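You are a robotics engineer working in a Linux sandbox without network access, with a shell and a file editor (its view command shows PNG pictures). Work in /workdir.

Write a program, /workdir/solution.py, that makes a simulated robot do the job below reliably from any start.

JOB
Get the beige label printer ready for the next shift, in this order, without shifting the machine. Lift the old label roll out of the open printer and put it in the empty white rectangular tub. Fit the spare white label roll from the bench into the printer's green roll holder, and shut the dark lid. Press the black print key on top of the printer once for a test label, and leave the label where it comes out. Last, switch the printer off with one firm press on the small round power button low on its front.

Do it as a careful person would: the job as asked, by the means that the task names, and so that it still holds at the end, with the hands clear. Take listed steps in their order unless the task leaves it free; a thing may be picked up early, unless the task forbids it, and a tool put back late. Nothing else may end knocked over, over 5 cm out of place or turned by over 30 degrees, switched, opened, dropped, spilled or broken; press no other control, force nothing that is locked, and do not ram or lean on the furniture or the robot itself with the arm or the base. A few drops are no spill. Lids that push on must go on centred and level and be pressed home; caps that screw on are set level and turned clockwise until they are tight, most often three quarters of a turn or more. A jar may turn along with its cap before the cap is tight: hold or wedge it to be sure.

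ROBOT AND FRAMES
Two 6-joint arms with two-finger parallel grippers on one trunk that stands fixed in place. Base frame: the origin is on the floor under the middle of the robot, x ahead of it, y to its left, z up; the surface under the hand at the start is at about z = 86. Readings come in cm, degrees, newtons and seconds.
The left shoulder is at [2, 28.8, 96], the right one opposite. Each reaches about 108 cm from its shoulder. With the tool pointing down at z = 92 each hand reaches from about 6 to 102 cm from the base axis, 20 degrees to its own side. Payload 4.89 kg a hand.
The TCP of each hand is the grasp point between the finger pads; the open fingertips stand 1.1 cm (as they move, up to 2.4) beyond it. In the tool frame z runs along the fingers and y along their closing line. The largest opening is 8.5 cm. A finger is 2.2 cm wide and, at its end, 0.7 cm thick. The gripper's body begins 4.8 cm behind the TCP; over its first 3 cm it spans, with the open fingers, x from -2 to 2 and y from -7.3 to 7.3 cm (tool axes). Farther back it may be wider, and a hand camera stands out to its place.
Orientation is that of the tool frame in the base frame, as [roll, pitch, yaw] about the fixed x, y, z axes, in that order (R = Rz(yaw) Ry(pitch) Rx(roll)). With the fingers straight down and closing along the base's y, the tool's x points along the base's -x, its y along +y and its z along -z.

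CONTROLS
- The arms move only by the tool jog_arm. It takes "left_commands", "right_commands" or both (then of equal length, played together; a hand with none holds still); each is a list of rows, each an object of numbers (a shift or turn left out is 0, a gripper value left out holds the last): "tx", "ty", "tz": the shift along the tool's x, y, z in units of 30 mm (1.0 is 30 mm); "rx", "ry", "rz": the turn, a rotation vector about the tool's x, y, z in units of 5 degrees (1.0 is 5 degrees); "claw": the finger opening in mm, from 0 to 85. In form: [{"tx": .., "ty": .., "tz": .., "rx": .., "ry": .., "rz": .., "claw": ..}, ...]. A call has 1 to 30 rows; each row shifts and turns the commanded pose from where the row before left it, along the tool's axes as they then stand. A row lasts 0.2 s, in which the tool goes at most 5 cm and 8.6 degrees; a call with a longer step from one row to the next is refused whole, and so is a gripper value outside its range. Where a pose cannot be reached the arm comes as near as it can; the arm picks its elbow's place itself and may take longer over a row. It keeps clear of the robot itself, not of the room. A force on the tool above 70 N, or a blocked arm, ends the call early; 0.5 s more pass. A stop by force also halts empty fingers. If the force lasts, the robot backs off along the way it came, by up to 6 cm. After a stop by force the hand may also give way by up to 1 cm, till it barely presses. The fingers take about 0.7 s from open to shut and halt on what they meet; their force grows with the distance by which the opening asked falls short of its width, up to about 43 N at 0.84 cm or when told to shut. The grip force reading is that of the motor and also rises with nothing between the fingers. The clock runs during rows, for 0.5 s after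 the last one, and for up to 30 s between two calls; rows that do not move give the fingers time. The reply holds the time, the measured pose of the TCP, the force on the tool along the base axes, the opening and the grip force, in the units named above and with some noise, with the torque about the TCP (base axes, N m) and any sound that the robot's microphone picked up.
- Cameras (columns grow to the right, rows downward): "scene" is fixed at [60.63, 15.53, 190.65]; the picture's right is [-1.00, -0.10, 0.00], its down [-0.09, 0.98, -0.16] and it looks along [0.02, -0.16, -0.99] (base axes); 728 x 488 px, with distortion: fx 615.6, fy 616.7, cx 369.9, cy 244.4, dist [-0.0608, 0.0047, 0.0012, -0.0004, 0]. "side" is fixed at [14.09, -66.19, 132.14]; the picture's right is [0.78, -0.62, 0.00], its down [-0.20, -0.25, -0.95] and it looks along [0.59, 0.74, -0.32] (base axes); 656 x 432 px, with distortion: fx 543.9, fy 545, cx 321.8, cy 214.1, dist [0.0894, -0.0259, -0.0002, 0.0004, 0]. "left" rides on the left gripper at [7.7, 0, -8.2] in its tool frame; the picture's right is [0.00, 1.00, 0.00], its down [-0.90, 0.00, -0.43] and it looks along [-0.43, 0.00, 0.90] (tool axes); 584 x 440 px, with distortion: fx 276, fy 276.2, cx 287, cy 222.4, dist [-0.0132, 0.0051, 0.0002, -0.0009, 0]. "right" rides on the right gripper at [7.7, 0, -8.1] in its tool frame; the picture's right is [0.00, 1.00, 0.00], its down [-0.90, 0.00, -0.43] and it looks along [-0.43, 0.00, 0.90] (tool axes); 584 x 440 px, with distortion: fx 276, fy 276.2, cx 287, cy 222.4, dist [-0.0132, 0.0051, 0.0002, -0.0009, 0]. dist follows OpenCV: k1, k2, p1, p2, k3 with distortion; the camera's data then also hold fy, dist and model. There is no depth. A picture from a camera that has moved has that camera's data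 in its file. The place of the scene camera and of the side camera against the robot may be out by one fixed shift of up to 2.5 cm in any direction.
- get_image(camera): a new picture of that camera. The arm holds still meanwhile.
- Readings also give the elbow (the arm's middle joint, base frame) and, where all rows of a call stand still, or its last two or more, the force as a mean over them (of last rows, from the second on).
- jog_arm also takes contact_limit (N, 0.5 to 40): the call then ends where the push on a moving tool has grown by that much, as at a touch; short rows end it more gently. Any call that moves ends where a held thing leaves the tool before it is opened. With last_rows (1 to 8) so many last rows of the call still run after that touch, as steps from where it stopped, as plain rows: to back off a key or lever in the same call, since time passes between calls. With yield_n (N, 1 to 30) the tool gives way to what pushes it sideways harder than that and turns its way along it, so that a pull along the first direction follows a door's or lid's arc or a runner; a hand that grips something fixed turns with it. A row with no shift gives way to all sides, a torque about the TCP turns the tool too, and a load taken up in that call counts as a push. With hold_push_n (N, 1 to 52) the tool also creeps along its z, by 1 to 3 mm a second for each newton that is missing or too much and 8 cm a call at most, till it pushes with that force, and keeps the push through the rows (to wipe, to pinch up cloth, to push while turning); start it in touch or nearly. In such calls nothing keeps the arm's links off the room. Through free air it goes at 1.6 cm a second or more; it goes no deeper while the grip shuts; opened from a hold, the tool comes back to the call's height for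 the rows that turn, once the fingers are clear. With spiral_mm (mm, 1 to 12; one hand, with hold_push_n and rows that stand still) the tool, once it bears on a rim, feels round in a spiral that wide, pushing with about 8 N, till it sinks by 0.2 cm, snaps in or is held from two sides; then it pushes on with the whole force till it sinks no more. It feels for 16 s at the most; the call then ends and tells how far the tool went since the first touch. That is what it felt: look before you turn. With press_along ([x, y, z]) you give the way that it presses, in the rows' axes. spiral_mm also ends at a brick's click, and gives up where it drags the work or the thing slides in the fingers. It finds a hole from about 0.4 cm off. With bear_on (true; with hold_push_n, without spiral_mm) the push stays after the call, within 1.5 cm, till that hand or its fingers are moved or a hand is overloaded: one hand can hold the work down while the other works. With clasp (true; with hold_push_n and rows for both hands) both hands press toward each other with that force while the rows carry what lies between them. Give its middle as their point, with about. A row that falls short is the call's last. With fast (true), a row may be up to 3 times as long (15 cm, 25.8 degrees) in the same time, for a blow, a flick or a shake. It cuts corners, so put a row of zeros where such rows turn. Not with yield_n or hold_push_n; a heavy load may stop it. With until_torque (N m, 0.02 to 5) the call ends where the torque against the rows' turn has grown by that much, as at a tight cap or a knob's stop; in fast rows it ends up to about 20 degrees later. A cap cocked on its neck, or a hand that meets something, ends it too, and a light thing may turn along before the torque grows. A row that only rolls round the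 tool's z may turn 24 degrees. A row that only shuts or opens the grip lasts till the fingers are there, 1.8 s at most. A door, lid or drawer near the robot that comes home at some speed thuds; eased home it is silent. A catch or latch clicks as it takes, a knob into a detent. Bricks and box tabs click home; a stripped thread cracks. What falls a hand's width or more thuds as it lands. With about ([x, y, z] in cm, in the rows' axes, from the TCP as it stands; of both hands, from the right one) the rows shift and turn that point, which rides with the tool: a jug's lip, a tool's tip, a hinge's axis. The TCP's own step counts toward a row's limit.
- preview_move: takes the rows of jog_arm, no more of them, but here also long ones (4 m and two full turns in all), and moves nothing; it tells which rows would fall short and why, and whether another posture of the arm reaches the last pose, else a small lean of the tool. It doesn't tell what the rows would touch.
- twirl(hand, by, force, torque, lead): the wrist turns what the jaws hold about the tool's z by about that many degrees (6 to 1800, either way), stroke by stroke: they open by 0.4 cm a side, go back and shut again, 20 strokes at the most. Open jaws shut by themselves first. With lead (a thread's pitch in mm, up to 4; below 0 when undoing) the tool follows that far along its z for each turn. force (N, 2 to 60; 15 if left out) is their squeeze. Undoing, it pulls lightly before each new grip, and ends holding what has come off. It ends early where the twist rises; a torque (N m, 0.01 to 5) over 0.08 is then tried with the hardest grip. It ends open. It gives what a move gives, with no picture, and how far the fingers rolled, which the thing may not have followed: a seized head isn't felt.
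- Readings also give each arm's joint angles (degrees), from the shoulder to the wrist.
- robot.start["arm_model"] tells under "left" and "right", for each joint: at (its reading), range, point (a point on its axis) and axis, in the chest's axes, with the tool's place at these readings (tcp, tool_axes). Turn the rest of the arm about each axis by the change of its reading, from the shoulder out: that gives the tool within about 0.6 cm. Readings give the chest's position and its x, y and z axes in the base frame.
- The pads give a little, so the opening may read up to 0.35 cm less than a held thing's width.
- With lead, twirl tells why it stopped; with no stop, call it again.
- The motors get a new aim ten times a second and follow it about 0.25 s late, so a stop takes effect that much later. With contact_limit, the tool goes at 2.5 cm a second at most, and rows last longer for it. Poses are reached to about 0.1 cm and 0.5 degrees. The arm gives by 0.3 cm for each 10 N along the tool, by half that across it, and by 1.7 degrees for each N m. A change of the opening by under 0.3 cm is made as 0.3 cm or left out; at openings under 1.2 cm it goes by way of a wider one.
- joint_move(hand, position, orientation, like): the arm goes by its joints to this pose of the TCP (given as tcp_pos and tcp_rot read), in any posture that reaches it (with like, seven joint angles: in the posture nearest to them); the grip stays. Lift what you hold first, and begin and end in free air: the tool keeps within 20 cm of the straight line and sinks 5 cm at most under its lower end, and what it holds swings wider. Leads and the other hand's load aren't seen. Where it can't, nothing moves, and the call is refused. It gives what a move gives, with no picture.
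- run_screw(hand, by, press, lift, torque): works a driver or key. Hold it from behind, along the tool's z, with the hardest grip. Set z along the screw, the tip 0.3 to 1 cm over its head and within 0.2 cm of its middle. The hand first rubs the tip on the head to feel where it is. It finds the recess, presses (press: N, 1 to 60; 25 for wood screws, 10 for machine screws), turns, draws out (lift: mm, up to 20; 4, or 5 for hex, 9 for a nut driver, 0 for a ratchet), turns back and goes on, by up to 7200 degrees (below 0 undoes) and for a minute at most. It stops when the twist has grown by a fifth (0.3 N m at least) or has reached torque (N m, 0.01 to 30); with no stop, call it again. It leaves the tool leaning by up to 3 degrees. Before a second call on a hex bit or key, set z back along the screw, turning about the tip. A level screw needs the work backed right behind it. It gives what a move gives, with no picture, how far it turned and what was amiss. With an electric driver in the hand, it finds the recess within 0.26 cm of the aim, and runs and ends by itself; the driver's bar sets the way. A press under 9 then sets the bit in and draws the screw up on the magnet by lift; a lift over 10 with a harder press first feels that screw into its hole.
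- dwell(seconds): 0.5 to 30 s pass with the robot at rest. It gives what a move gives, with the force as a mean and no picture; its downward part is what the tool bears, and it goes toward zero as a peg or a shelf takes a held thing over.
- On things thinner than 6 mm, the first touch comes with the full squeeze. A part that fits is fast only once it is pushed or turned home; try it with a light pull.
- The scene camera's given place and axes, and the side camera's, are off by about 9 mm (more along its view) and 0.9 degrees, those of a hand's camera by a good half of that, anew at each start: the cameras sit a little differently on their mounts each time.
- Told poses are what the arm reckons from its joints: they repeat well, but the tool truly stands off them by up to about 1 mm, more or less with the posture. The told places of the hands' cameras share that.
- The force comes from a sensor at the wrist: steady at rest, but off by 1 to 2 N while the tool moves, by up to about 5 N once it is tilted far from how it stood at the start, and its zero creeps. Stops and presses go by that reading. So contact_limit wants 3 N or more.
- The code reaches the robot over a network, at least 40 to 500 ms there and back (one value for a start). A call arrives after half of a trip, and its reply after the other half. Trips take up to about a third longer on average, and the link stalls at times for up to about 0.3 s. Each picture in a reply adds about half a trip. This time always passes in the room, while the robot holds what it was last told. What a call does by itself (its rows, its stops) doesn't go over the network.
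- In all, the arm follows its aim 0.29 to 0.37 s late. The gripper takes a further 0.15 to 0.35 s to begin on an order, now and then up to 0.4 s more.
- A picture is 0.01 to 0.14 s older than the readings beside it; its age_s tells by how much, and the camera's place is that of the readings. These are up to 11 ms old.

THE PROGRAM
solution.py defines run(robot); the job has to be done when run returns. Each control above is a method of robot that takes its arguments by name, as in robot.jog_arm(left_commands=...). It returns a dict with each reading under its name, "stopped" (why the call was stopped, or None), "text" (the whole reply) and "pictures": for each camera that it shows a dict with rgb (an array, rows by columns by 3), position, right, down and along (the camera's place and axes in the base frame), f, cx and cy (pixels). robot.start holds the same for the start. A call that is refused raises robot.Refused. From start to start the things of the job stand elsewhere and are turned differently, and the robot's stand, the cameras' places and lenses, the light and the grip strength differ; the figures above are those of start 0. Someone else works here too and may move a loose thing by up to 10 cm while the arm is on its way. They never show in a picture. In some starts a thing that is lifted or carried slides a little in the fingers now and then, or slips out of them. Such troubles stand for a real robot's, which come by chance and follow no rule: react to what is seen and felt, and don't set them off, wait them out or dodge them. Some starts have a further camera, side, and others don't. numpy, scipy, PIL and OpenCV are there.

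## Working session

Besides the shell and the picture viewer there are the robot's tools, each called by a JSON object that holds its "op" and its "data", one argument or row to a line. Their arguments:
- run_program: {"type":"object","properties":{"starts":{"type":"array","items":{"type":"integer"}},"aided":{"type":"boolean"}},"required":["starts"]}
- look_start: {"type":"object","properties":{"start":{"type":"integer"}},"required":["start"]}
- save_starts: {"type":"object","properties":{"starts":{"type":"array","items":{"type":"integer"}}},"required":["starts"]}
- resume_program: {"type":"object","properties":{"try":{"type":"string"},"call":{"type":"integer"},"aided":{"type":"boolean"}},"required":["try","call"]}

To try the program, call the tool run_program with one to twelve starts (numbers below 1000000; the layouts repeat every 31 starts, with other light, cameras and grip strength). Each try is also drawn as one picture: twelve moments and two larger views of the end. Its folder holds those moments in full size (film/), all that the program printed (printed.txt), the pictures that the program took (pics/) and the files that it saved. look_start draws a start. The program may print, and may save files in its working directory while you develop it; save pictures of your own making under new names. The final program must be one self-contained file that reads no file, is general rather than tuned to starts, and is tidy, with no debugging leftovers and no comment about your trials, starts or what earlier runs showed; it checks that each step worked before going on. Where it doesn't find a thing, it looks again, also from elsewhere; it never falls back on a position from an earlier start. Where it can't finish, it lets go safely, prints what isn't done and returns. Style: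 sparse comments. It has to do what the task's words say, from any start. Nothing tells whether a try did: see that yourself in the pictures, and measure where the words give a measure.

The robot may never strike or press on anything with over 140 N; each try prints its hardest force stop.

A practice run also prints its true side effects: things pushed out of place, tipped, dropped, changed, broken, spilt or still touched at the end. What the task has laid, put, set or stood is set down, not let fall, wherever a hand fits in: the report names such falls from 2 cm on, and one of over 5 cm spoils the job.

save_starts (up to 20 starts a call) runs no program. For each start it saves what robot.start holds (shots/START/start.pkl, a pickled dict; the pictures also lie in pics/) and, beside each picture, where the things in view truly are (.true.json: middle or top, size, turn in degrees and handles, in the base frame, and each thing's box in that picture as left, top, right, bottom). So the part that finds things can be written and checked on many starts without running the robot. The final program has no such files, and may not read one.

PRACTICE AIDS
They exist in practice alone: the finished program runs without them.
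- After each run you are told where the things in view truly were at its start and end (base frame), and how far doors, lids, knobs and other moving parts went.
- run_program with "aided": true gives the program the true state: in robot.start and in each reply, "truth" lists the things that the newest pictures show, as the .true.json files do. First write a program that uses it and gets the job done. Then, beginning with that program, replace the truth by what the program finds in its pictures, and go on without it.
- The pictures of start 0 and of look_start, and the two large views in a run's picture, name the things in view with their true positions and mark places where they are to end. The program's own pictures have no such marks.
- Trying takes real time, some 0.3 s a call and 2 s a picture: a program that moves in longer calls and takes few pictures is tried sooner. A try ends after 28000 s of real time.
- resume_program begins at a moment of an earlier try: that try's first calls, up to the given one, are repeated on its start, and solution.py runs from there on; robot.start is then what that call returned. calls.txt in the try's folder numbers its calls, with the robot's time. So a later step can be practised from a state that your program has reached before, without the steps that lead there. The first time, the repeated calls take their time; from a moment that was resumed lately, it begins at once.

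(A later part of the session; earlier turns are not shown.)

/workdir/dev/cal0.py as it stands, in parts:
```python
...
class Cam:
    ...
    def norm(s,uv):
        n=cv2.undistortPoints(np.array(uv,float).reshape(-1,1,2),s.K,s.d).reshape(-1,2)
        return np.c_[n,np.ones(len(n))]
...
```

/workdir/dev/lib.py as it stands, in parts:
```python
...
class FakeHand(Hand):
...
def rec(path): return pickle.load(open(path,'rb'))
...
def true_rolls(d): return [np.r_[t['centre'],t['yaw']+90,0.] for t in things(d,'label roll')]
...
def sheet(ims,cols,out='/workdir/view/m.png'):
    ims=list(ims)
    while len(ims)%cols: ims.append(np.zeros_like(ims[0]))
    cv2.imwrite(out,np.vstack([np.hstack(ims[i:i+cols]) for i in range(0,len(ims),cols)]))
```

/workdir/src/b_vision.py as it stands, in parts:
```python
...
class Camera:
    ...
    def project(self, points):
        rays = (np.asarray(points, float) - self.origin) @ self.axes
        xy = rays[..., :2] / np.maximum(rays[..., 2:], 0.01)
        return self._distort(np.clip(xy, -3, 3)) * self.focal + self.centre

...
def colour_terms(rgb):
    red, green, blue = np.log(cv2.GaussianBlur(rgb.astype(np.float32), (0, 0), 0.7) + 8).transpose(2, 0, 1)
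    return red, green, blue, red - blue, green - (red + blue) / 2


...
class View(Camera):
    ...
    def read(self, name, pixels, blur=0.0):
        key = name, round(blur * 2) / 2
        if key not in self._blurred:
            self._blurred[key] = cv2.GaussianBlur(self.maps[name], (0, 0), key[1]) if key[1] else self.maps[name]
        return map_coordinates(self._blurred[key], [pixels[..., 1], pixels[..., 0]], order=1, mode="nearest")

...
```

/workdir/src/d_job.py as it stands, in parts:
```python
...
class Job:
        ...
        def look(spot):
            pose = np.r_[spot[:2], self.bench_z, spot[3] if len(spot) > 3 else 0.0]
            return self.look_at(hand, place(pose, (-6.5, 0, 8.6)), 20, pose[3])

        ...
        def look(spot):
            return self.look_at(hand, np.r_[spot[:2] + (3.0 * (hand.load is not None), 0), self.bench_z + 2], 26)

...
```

```bash
cd /workdir && cat runs/014_start11/log.txt | cut -c1-220; ls runs/014_start11 runs/014_start11/film; cat runs/014_start5/log.txt | cut -c1-200
```

```text
== survey t 0.0 call 0
   calibrate: [-0.28 -0.51  0.34 -0.97 -0.29  0.21 86.05]
   calibrate: [-0.28  0.06 -0.22 -0.4  -0.14  0.22 86.06]
   find_printer: [79.29 14.01 86.06 -1.13] s0.44 | [ 79.72   8.21  86.06 -35.03] s0.14
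   find_printer: [80.96 13.27 86.06 -0.18] s0.60 | [114.3   -6.34  86.06  92.18] s0.07
 v11 #21 left [ 75.44  14.14 106.38] | roll [79.7, 15.0, 90.4] -90.0;  tub [66.5, -8.9, 86.2] 100.0; roll [62.3, 31.0, 89.5] -90.0; nter [77.2, 15.0, 90.7] -90.0
   find_printer: [79.78 15.01 86.06 -0.12] s0.65 | [79.31 25.07 86.06  8.54] s0.05
== remove_old_roll t 29.1 call 21
   find_tub: [65.82 -9.61 86.06 99.08] s0.81 | [33.68 44.89 86.06 88.95] s0.00
   find_tub: [ 67.87 -10.96  86.06 101.06] s0.43 | [ 80.48  47.6   86.06 180.24] s0.00
 v12 #26 right [ 66.76  -9.57 105.41] | 
   find_tub: [66.56 -8.96 86.06 99.19] s0.96 | [ 88.25  26.    86.06 251.38] s0.00
 v13 #31 right [ 73.27  15.03 106.57] | 
   find_printer: [79.79 14.86 86.06 -0.3 ] s0.58 | [78.11 26.56 86.06 19.99] s0.02
   fit_roll: [80.38 14.85 89.99  3.07  3.63] s0.39
   first_reached: 17
  #34 t50.7 right 1 {} -> [73.28, 15.05, 106.47] F[-1.0, -0.3, 1.4] w7.59 None 
 v14 #38 right [79.25 14.95 98.09] | 
   fit_roll: [79.74 14.88 90.46 -0.41  0.  ] s0.56
  #39 t58.0 right 10 {'contact_limit': 6} -> [79.31, 14.86, 93.94] F[-0.5, -0.5, 0.5] w7.59 None 
  #40 t60.3 right 1 {} -> [79.3, 14.87, 93.96] F[-0.4, -0.7, 1.1] w6.21 None 
  #42 t64.5 right 12 {'contact_limit': 8} -> [79.36, 14.88, 99.41] F[-1.1, -0.2, -1.3] w6.21 None 
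  #44 t66.6 right 18 {} -> [74.57, 13.76, 103.77] F[0.0, 0.0, 0.7] w0.0 stopped in row 5 (right hand): the held  
   ! travel: the roll slipped out of the fingers
   ! seek: the roll slipped out of the fingers
Traceback (most recent call last):
  File "solution.py", line 886, in run
    try: _run(_Robot(robot))
         ~~~~^^^^^^^^^^^^^^^
  File "solution.py", line 813, in run
    step()
    ~~~~^^
  File "solution.py", line 880, in g
    _S["step"], _S["job"] = name, self; _log("==", name, "t", self.readings["t"], "call", _S["calls"]); return f(self, *a)
                                                                                                               ~^^^^^^^^^^
  File "solution.py", line 741, in remove_old_roll
    self.seek_tub(hand)
    ~~~~~~~~~~~~~^^^^^^
  File "solution.py", line 669, in seek_tub
    self.tub, view = self.seek("tub", lambda v: self.off_printer(find_tub(v, self.bench_z)), TUB_SCORE,
                     ~~~~~~~~~^^^^^^^^^^^^^^^^^^^^^^^^^^^^^^^^^^^^^^^^^^^^^^^^^^^^^^^^^^^^^^^^^^^^^^^^^
  File "solution.py", line 857, in g
    try: r = f(*a, **k)
             ~^^^^^^^^^
  File "solution.py", line 644, in seek
    view = look(spot)
  File "solution.py", line 667, in look
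    return self.look_at(hand, np.r_[spot[:2] + (3.0 * (hand.load is not None), 0), self.bench_z + 2], 26)
           ~~~~~~~~~~~~^^^^^^^^^^^^^^^^^^^^^^^^^^^^^^^^^^^^^^^^^^^^^^^^^^^^^^^^^^^^^^^^^^^^^^^^^^^^^^^^^^
  File "solution.py", line 623, in look_at
    self.travel(hand, position, axes)
    ~~~~~~~~~~~^^^^^^^^^^^^^^^^^^^^^^
  File "solution.py", line 857, in g
    try: r = f(*a, **k)
             ~^^^^^^^^^
  File "solution.py", line 582, in travel
    hand.move(*path, (position, axes), step=3.5 if hand.load is None else 2.0)
    ~~~~~~~~~^^^^^^^^^^^^^^^^^^^^^^^^^^^^^^^^^^^^^^^^^^^^^^^^^^^^^^^^^^^^^^^^^
  File "solution.py", line 500, in move
    stopped = self.play(rows_along(self.pose, path, step) + [STILL], **options)["stopped"]
              ~~~~~~~~~^^^^^^^^^^^^^^^^^^^^^^^^^^^^^^^^^^^^^^^^^^^^^^^^^^^^^^^^
  File "solution.py", line 492, in play
    raise Trouble("the roll slipped out of the fingers")
<run_path>.Trouble: the roll slipped out of the fingers

 v15 #46 left [ 39.97  42.   116.08] | roll [77.6, 14.4, 92.6] -87.0
 v16 #47 right [ 74.57  13.76 103.77] | 

real time 140.4412591457367 cpu 10.008134393
runs/014_start11:
calls.txt
film
film.png
log.txt
pics
printed.txt
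solution.py
v01.jpg
v01.pkl
v02.jpg
v02.pkl
v03.jpg
v03.pkl
v04.jpg
v04.pkl
v05.jpg
v05.pkl
v06.jpg
v06.pkl
v07.jpg
v07.pkl
v08.jpg
v08.pkl
v09.jpg
v09.pkl
v10.jpg
v10.pkl
v11.jpg
v11.pkl
v12.jpg
v12.pkl
v13.jpg
v13.pkl
v14.jpg
v14.pkl
v15.jpg
v15.pkl
v16.jpg
v16.pkl

runs/014_start11/film:
00_0s.png
01_7s.png
02_12s.png
03_28s.png
04_35s.png
05_40s.png
06_46s.png
07_52s.png
08_58s.png
09_70s.png
10_70s.png
11_70s.png
== survey t 0.0 call 0
   calibrate: [ 0.26 -0.18 -0.58 -0.22  0.26 -0.22 85.97]
   calibrate: [ 0.39  0.31 -0.22 -0.27  0.02  0.21 85.92]
   find_printer: [82.62 10.74 85.95  0.2 ] s0.52 | [113.99  12.06  85.95  -3.76] s0.03
   find_printer: [118.52  24.26  85.95  14.77] s0.31 | [ 89.3   20.63  85.95 -63.26] s0.06
 v11 #21 left [ 78.86  10.73 106.28] | roll [79.7, 10.0, 90.4] -90.0;  tub [64.5, -10.4, 86.2] 102.0; roll [62.3, 26.0, 89.5] -90.0; nter [77.2, 10.0, 90.7] -90.0
   find_printer: [79.74  9.89 85.95 -0.04] s0.57 | [ 77.5   18.98  85.95 -58.26] s0.01
== remove_old_roll t 29.2 call 21
   find_tub: [ 67.61  -9.85  85.95 102.41] s0.74 | [91.44 11.   85.95 -1.98] s0.00
   find_tub: [ 42.74 -58.2   85.95  19.59] s0.00 | [71.97 42.55 85.95 64.69] s0.00
 v12 #27 right [ 68.56  -9.87 105.41] | 
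   find_tub: [ 64.53 -10.33  85.95 102.17] s0.94 | [86.49 17.88 85.95 90.72] s0.00
 v13 #30 right [ 75.83   9.92 106.2 ] | 
   find_printer: [79.78  9.99 85.95 -0.05] s0.67 | [76.89  5.15 85.95  0.4 ] s0.03
   fit_roll: [79.37 10.05 91.28  0.05  0.64] s0.65
   first_reached: 10
  #32 t48.4 right 1 {} -> [75.84, 9.91, 106.2] F[-0.7, 0.1, -0.5] w7.64 None 
 v14 #35 right [79.49  9.98 97.8 ] | 
   fit_roll: [79.62  9.98 90.35  0.17  0.  ] s0.66
  #36 t54.4 right 9 {'contact_limit': 6} -> [79.5, 9.94, 93.8] F[-0.1, -0.6, 0.3] w7.6 None 
  #37 t56.5 right 1 {} -> [79.5, 9.95, 93.82] F[-0.6, -0.3, 0.5] w6.2 None 
  #39 t60.8 right 12 {'contact_limit': 8} -> [79.57, 9.96, 99.25] F[-0.1, -0.5, -2.5] w6.2 None 
 v15 #42 right [ 68.55 -10.36 105.46] | roll [68.5, -10.4, 102.0] -90.0
   look_past_load: [0.28 0.   3.47]
   find_tub: [ 64.59 -10.37  85.95 102.09] s0.93 | [92.01 18.13 85.95 92.01] s0.00
   first_reached: 5
 v16 #45 right [ 64.64 -10.37  98.85] | roll [64.6, -10.4, 95.4] -78.0
   look_past_load: [0.28 0.   3.47]
   fit_tub: [ 64.63 -10.34  85.95 102.07] s0.00
  #47 t73.0 right 13 {'contact_limit': 6} -> [64.62, -10.38, 94.07] F[-0.4, 0.0, -2.2] w6.2 None 
  #48 t75.7 right 17 {'contact_limit': 4} -> [64.59, -10.38, 93.45] F[-0.1, 0.2, -1.9] w6.2 stopped in row 10 (right hand): the forc 
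  #49 t77.1 right 1 {} -> [64.59, -10.38, 93.47] F[0.0, 0.2, -0.2] w7.68 None 
 v17 #54 right [ 66.42 -10.36 104.42] | roll [65.8, -10.1, 90.0] -78.0
   fit_roll: [ 65.85 -10.12  89.85  12.04   0.  ] s0.40
== fit_spare_roll t 82.3 call 54
   find_rolls: [65.   27.07 89.55  0.95  0.  ] s0.60 | [28.57 23.02 89.55  2.2   0.  ] s0.39
   find_rolls: [ 69.36  19.43  89.55 170.71   0.  ] s0.35 | [67.76 46.1  89.55 67.32  0.  ] s0.23
 v18 #59 left [ 66.89  27.07 104.11] | 
   find_rolls: [62.34 25.99 89.55 -0.02  0.  ] s0.67 | [101.8   38.03  89.55  18.91   0.  ] s0.16
   first_reached: 10
  #61 t102.5 left 1 {} -> [66.87, 27.09, 104.12] F[-0.1, 0.0, 0.3] w7.64 None 
 v19 #64 left [61.94 26.05 97.02] | 
   fit_roll: [62.25 26.   89.55  0.07  0.  ] s0.75
  #65 t108.5 left 10 {'contact_limit': 6} -> [62.03, 25.95, 93.0] F[-0.1, -0.7, 1.0] w7.64 None 
  #66 t110.8 left 1 {} -> [62.03, 25.92, 93.01] F[-0.2, -0.9, 0.6] w6.2 None 
  #68 t115.0 left 12 {'contact_limit': 8} -> [62.06, 25.97, 98.48] F[-0.1, -0.5, -1.7] w6.2 None 
 v20 #71 left [ 75.92   9.93 106.27] | roll [75.9, 9.9, 102.7] -90.0
   look_past_load: [0.28 0.   3.47]
   find_printer: [79.74  9.87 85.95 -0.26] s0.50 | [78.39 20.86 85.95 14.87] s0.01
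   first_reached: 10
 v21 #74 left [79.51  9.84 99.3 ] | roll [79.8, 9.8, 95.8] -90.0
   look_past_load: [0.28 0.   3.47]
   fit_printer: [79.7   9.87 85.95 -0.11] s0.55
  #76 t128.4 left 13 {'contact_limit': 6} -> [79.41, 9.91, 94.55] F[-0.3, -0.5, -1.3] w6.2 None 
  #77 t131.2 left 17 {'contact_limit': 4} -> [79.44, 9.93, 93.83] F[0.0, -0.8, -0.7] w6.2 stopped in row 11 (left hand): the force 
  #78 t132.6 left 1 {} -> [79.44, 9.93, 93.83] F[-0.2, -0.7, 0.8] w7.68 None 
 v22 #83 left [ 75.92   9.82 106.2 ] | roll [79.7, 9.9, 90.3] -90.0
   find_printer: [79.76  9.92 85.95 -0.07] s0.52 | [78.35 20.97 85.95 15.57] s0.01
   fit_roll: [79.38  9.9  91.15  0.44  1.5 ] s0.66
== shut_lid t 138.1 call 83
  #84 t141.6 left 1 {} -> [75.92, 9.83, 106.2] F[-0.4, -0.4, -0.1] w0.0 None 
  #87 t156.4 left 23 {'contact_limit': 12} -> [74.04, 9.92, 101.32] F[-0.3, -0.9, 0.4] w0.0 None 
  #88 t158.6 left 7 {'contact_limit': 8} -> [74.07, 9.93, 99.34] F[-0.8, -0.6, 0.7] w0.0 None 
  #89 t161.6 left 14 {'contact_limit': 6} -> [74.09, 9.91, 98.83] F[-0.5, -0.7, 1.3] w0.0 stopped in row 11 (left hand): the force 
 v23 #93 left [ 75.94   9.9  106.18] | 
   find_printer: [79.75  9.91 85.95 -0.09] s0.48 | [ 76.64  18.58  85.95 -58.68] s0.01
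== print_label t 165.4 call 93
  #95 t170.3 left 2 {'contact_limit': 6} -> [71.09, 5.88, 98.11] F[-0.1, -0.5, 1.0] w0.0 None 
  #96 t175.9 left 26 {'contact_limit': 5, 'last_rows': 3} -> [71.18, 5.88, 98.55] F[-0.7, 0.0, 0.1] w0.0 None click
 v24 #100 left [ 75.91  10.   106.23] | 
   find_printer: [79.75  9.93 85.95 -0.1 ] s0.49 | [77.01 16.48 85.95 -7.27] s0.03
== switch_off t 180.8 call 100
  #102 t188.0 right 1 {} -> [39.96, -42.0, 115.93] F[-0.3, -0.1, 0.0] w0.0 None 
 v25 #106 right [ 75.95  10.   106.17] | 
   find_printer: [79.78  9.94 85.95 -0.21] s0.60 | [78.65 20.66 85.95 12.63] s0.03
  #108 t206.1 right 7 {'contact_limit': 6} -> [65.07, 4.86, 89.22] F[-1.3, -2.0, 0.4] w0.0 None 
  #109 t207.4 right 2 {'contact_limit': 6} -> [65.04, 4.76, 89.11] F[-1.1, -2.4, 0.6] w0.0 None 
  #110 t208.6 right 2 {'contact_limit': 6} -> [65.45, 4.77, 89.24] F[-0.6, -2.3, -0.2] w0.0 None 
  #111 t214.2 right 26 {'contact_limit': 5, 'last_rows': 3} -> [65.02, 4.76, 89.27] F[-0.3, -1.9, -0.1] w0.0 None click
 v26 #115 right [ 76.     9.89 106.18] | 
real time 459.7796986103058 cpu 27.830764144
```

```bash
cd /workdir && python3 - <<'E'
exec(open('dev/lib.py').read())
ims=[rec(f)['pic']['rgb'][...,::-1] for f in ['runs/014_start5/v13.pkl','runs/014_start5/v14.pkl','runs/014_start5/v15.pkl','runs/014_start5/v17.pkl','runs/014_start5/v18.pkl','runs/014_start11/v16.pkl']]
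sheet(ims,3)
d=rec('runs/014_start11/v16.pkl'); print(d['truth'])
E
```

```text
[{'name': 'label roll', 'centre': [77.6, 14.4, 92.6], 'size': [6.2, 7.2, 7.2], 'yaw': -87.0, 'tilt': 39, 'foot_top_z': [87.6, 97.6]}, {'name': 'sorting tub', 'top': [66.5, -8.9, 86.2], 'size': [8.8, 11.8], 'yaw': 100.0}, {'name': 'label roll', 'centre': [62.3, 31.0, 89.5], 'size': [6.2, 7.2, 7.2], 'yaw': -90.0, 'tilt': 11, 'foot_top_z': [85.3, 93.8]}, {'name': 'printer lid', 'centre': [86.7, 15.0, 102.6], 'handles': [[85.5, 15.0, 110.3]], 'moves': 'turns', 'axis': [0.0, 1.0, 0.0], 'pivot': [87.7, 15.0, 95.0], 'now': 78.0, 'shut_open': [0.0, 105.0]}, {'name': 'print key', 'centre': [70.5, 11.0, 94.7], 'handles': [[70.5, 11.0, 94.9]], 'moves': 'slides', 'axis': [0.0, 0.0, -1.0], 'now': -0.0, 'shut_open': [0.0, 0.2]}, {'name': 'printer power key', 'centre': [68.5, 11.0, 88.5], 'handles': [[68.4, 11.0, 88.5]], 'moves': 'slides', 'axis': [1.0, 0.0, 0.0], 'now': -0.0, 'shut_open': [0.0, 0.2]}, {'name': 'label printer', 'centre': [77.2, 15.0, 90.7], 'size': [13.0, 22.0, 9.4], 'yaw': -90.0, 'tilt': 0, 'foot_top_z': [86.0, 95.4]}, {'name': 'jar lid', 'centre': [77.0, 32.0, 93.1], 'size': [7.6, 7.6, 1.7], 'yaw': -90.0, 'tilt': 0, 'foot_top_z': [92.2, 93.9]}, {'name': 'small parts jar', 'centre': [77.0, 32.0, 89.7], 'size': [6.6, 6.6, 7.5], 'yaw': -90.0, 'tilt': 0, 'foot_top_z': [86.0, 93.5]}, {'name': 'lock box key', 'centre': [78.4, -6.1, 86.3], 'size': [4.5, 2.4, 0.6], 'yaw': -70.0, 'tilt': 0, 'foot_top_z': [86.0, 86.6]}, {'name': 'sorting tub', 'centre': [66.5, -8.9, 88.0], 'size': [10.0, 13.0, 4.0], 'yaw': 100.0, 'tilt': 0, 'foot_top_z': [86.0, 90.0]}, {'name': 'white charging plug', 'centre': [103.5, 3.8, 86.3], 'size': [1.2, 0.7, 2.4], 'yaw': 0.0, 'tilt': 90, 'foot_top_z': [86.0, 86.7]}, {'name':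 'power bank', 'centre': [105.0, 23.5, 86.8], 'size': [6.6, 1.6, 11.0], 'yaw': 0.0, 'tilt': 90, 'foot_top_z': [86.0, 87.6]}, {'name': 'white charging cord', 'centre': [104.0, -12.3, 86.3], 'corners': [[116.3, -23.3, 87.1], [103.5, 2.6, 86.3], [97.3, -9.8, 86.2], [115.0, -23.1, 87.0]], 'top_z': 87.1}, {'name': 'black printer cord', 'centre': [105.7, -12.2, 87.8], 'corners': [[128.3, -9.4, 90.7], [89.1, 12.2, 87.6], [84.8, -20.9, 86.2], [125.9, -20.1, 96.7]], 'top_z': 97.2}]
```

View /workdir/view/m.png

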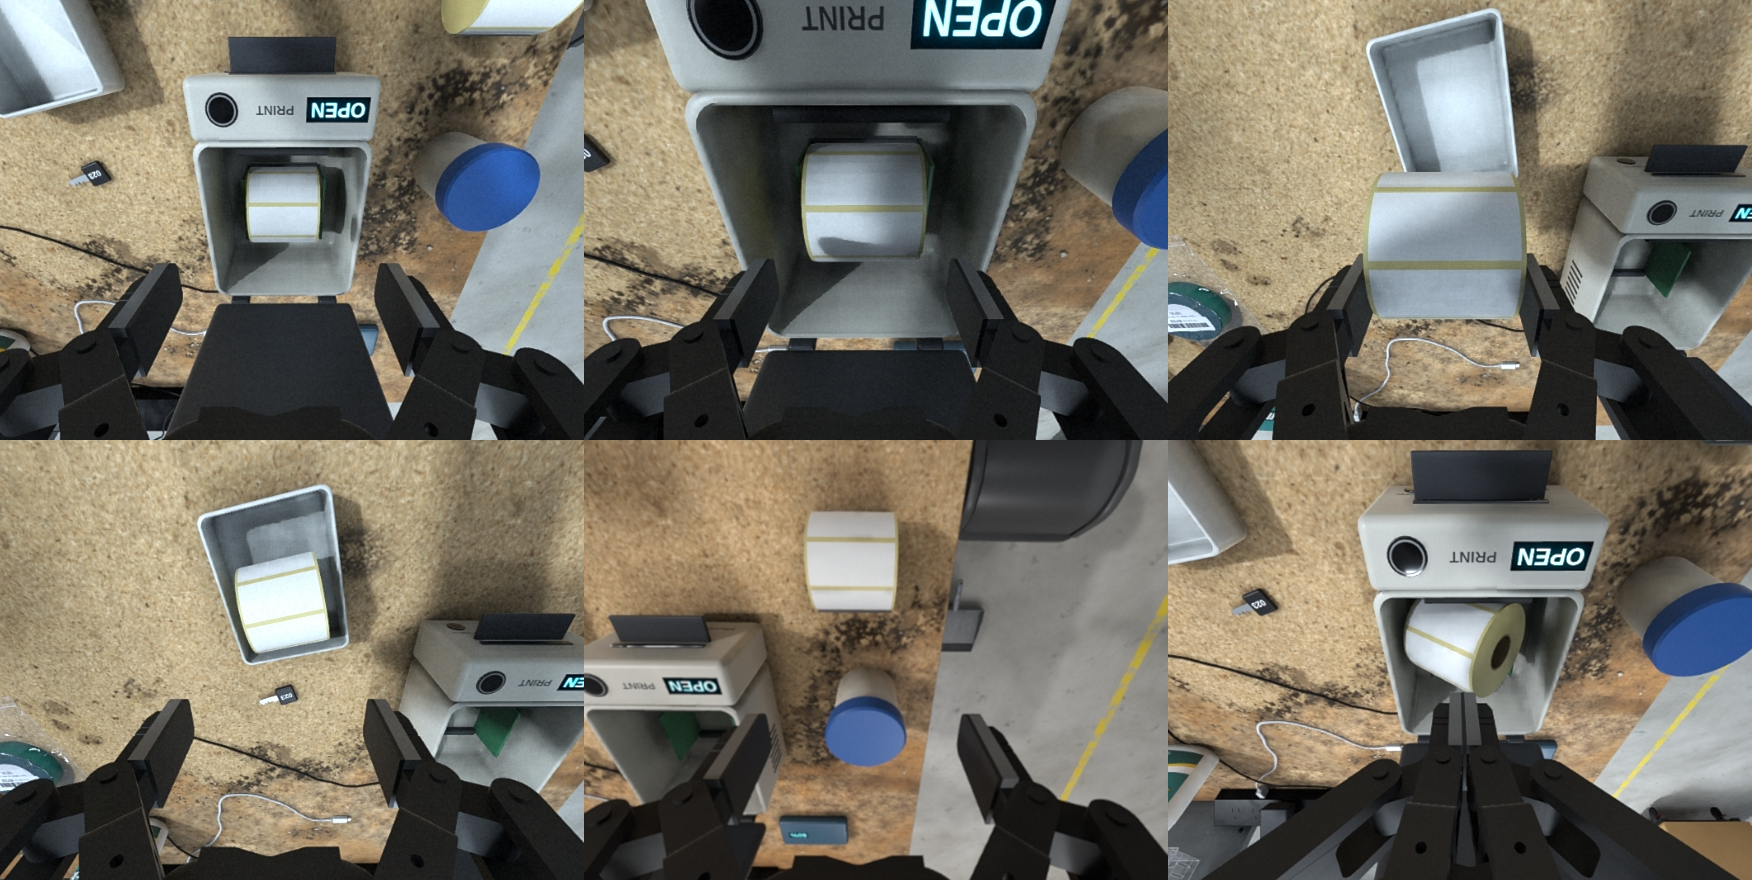

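```bash
cd /workdir && cat > dev/t13.py <<'E'
exec(open('dev/lib.py').read())
for r in sorted(glob.glob(sys.argv[1])):
    out=[]
    for f in sorted(glob.glob(r+'/v*.pkl')):
        d=rec(f)
        if d['load'] is None: continue
        p,A=d['pose']; R=true_rolls(d)
        if not R: continue
        c=min(R,key=lambda x:norm(x[:3]-p-A@d['load']))
        out.append(f"{f[-7:-4]}{d['hand'][0]} {np.round((c[:3]-p)@A-d['load'],1)}")
    print(r[5:],' '.join(out))
E
python3 dev/t13.py 'runs/01[234]_*'; cat dev/motion.py | head -60
```

```text
012_start0 v15r [0.1 0.  0. ] v16r [ 0.1 -0.   0.6] v20l [0.5 0.  0. ] v21l [-0.1 -0.1  0.2]
013_start1 v15r [0.  0.  0.1] v16r [-0.  -0.   0.1] v20l [ 0.1 -0.   0.1] v21l [0.1 0.  0. ]
013_start2 v15r [ 0.1 -0.  -0.1] v16r [0.2 0.  0. ] v20l [ 0.1  0.  -0. ] v21l [ 0. -0.  0.]
013_start3 v15r [-0.  -0.   0.1] v16r [-0.1  0.   0.1] v20l [0.  0.1 0.1] v21l [0.  0.1 0.1]
013_start4 v15r [-0.  -0.  -0.1] v16r [-0.1 -0.  -0. ] v20l [ 0.1 -0.1 -0.1] v21l [ 0.  -0.1 -0. ]
014_start10 v15r [ 0.2 -0.1 -0. ] v16r [ 0.1 -0.   0.6] v20l [0.2 0.1 1.2] v21l [0.2 0.  1.3]
014_start11 
014_start12 v15r [ 0.2 -0.1  0.6] v16r [ 0.3 -0.   0.6] v20l [-0.   0.2  0. ] v21l [0.  0.1 0. ]
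014_start13 v15r [0.1 0.  0. ] v16r [-0.  0. -0.] v20l [0.2 0.  0. ] v21l [0.2 0.  0. ]
014_start14 v15r [0.2 0.1 0. ] v16r [ 0.2  0.  -0. ] v20l [ 0.1 -0.   0.1] v21l [-0. -0. -0.]
014_start15 v15r [-0.1  0.   0.1] v16r [-0.1 -0.   0. ] v20l [-0. -0.  0.] v21l [-0.  0. -0.]
014_start16 v15r [ 0.2 -0.  -0.1] v16r [ 0.1 -0.1 -0.1] v20l [0.1 0.  0. ] v21l [ 0.1 -0.   0. ]
014_start5 v15r [ 0.1 -0.  -0. ] v16r [ 0.1 -0.  -0. ] v20l [ 0.1 -0.   0.1] v21l [ 0.  -0.1  0. ]
014_start6 v15r [ 0. -0.  0.] v16r [ 0.  -0.1 -0. ] v20l [ 0.1 -0.   0.7] v21l [ 0.2 -0.1  0.6]
014_start7 v15r [ 0.1 -0.1  0. ] v16r [ 0.1 -0.1  0.1] v20l [-0.   0.   0.1] v21l [0.  0.1 0.2]
014_start8 v15r [ 0.2 -0.   0.1] v16r [0.1 0.  0. ] v20l [ 0.1 -0.1 -0. ] v21l [ 0.2 -0.1 -0. ]
014_start9 v15r [ 0.2 -0.   0.3] v16r [0.2 0.  0.4] v20l [-0.   0.   0.1] v21l [-0.   0.1  0.1]
import numpy as np, cv2, pickle
from scipy.spatial.transform import Rotation as Rot
def rot(axis,deg): return Rot.from_euler(axis,deg,degrees=True).as_matrix()
DOWN=np.diag([-1.,1,-1])
def tool(yaw=0,tilt=0,roll=0):
    return rot('z',yaw)@rot('y',-tilt)@DOWN@rot('z',roll)
class Bot:
    def __init__(s,robot):
        s.r=robot; s.last=robot.start; s.n=0
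    def pose(s,h):
        return np.array(s.last[h+'_tcp_pos'],float),Rot.from_euler('xyz',s.last[h+'_tcp_rot'],degrees=True).as_matrix()
    def rows(s,p0,R0,p1,R1,step,turn=8,claw=None):
        rv=Rot.from_matrix(R0.T@R1).as_rotvec()
        n=max(1,int(np.ceil(max(np.linalg.norm(p1-p0)/step,np.degrees(np.linalg.norm(rv))/turn))))
        out=[]
        for i in range(n):
            R=R0@Rot.from_rotvec(rv*i/n).as_matrix()
            d=R.T@(p1-p0)/n/3; w=np.degrees(rv)/n/5
            row=dict(zip(('tx','ty','tz','rx','ry','rz'),map(float,[*d,*w])))
            if claw is not None: row['claw']=float(claw*10)
            out.append(row)
        return out
    def jog(s,h,rows,**kw):
        for i in range(0,len(rows),30):
            s.last=s.r.jog_arm(**{h+'_commands':rows[i:i+30]},**kw)
            if s.last['stopped']: break
        return s.last
    def go(s,h,p,R=None,step=3,claw=None,turn=8,still=0,**kw):
        p0,R0=s.pose(h)
        if R is None: R=R0
        r=s.jog(h,s.rows(p0,R0,np.array(p,float),R,step,turn,claw)+[{'tx':0}]*still,**kw)
        p1,R1=s.pose(h)
        print('go',h,np.round(p,2),'err',np.round(p1-p,2),round(np.degrees(Rot.from_matrix(R.T@R1).magnitude()),2),'F',r[h+'_ft_force'],'w',r[h+'_gripper_width'],r[h+'_gripper_force'],'stop',r['stopped'],list(r.get('pictures',{})),r['t'])
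        return r
    def grip(s,h,w):
        r=s.jog(h,[{'claw':w*10}])
        print('grip',w,r[h+'_gripper_width'],r[h+'_gripper_force'],r[h+'_ft_force'],r['stopped'])
        return r
    def pic(s,c,name):
        r=s.r.get_image(camera=c)
        p=r['pictures'][c]
        pickle.dump((p,r.get('truth')),open(name+'.pkl','wb'))
        cv2.imwrite(name+'.png',p['rgb'][...,::-1])
        return r
def truth(r):
    T={}
    tr=r['truth']
    print(type(tr))
    return tr
```

```bash
cd /workdir && python3 - <<'E'
exec(open('dev/lib.py').read())
ims=[]
for r,k in (('014_start6',13),('014_start8',17),('014_start9',18),('014_start13',22),('014_start15',17),('013_start2',13),('014_start11',16),('014_start16',18)):
    d=rec(f'runs/{r}/v{k}.pkl'); v=FakeHand(d).look()
    R=true_rolls(d); px=min([v.project(x[:3]) for x in R],key=lambda p:norm(p-(290,170)))
    x,y=px.astype(int); s=np.s_[max(y-80,0):max(y-80,0)+160,x-80:x+80]
    g=lambda m:np.repeat((np.clip(m[s],0,1)*255).astype(np.uint8)[...,None],3,2)
    red,green,blue,warm,tinge=colour_terms(v.rgb)
    col=np.vstack([v.rgb[s][...,::-1],g(v.maps['yellow']),g(v.maps['white']),g((tinge-d['wood'][1]+.1)/.35),g((warm-d['wood'][0]+.7)/1.)])
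    ims.append(cv2.resize(col,None,fx=1.3,fy=1.3))
sheet(ims,8)
E
```

```text
(no output)
```

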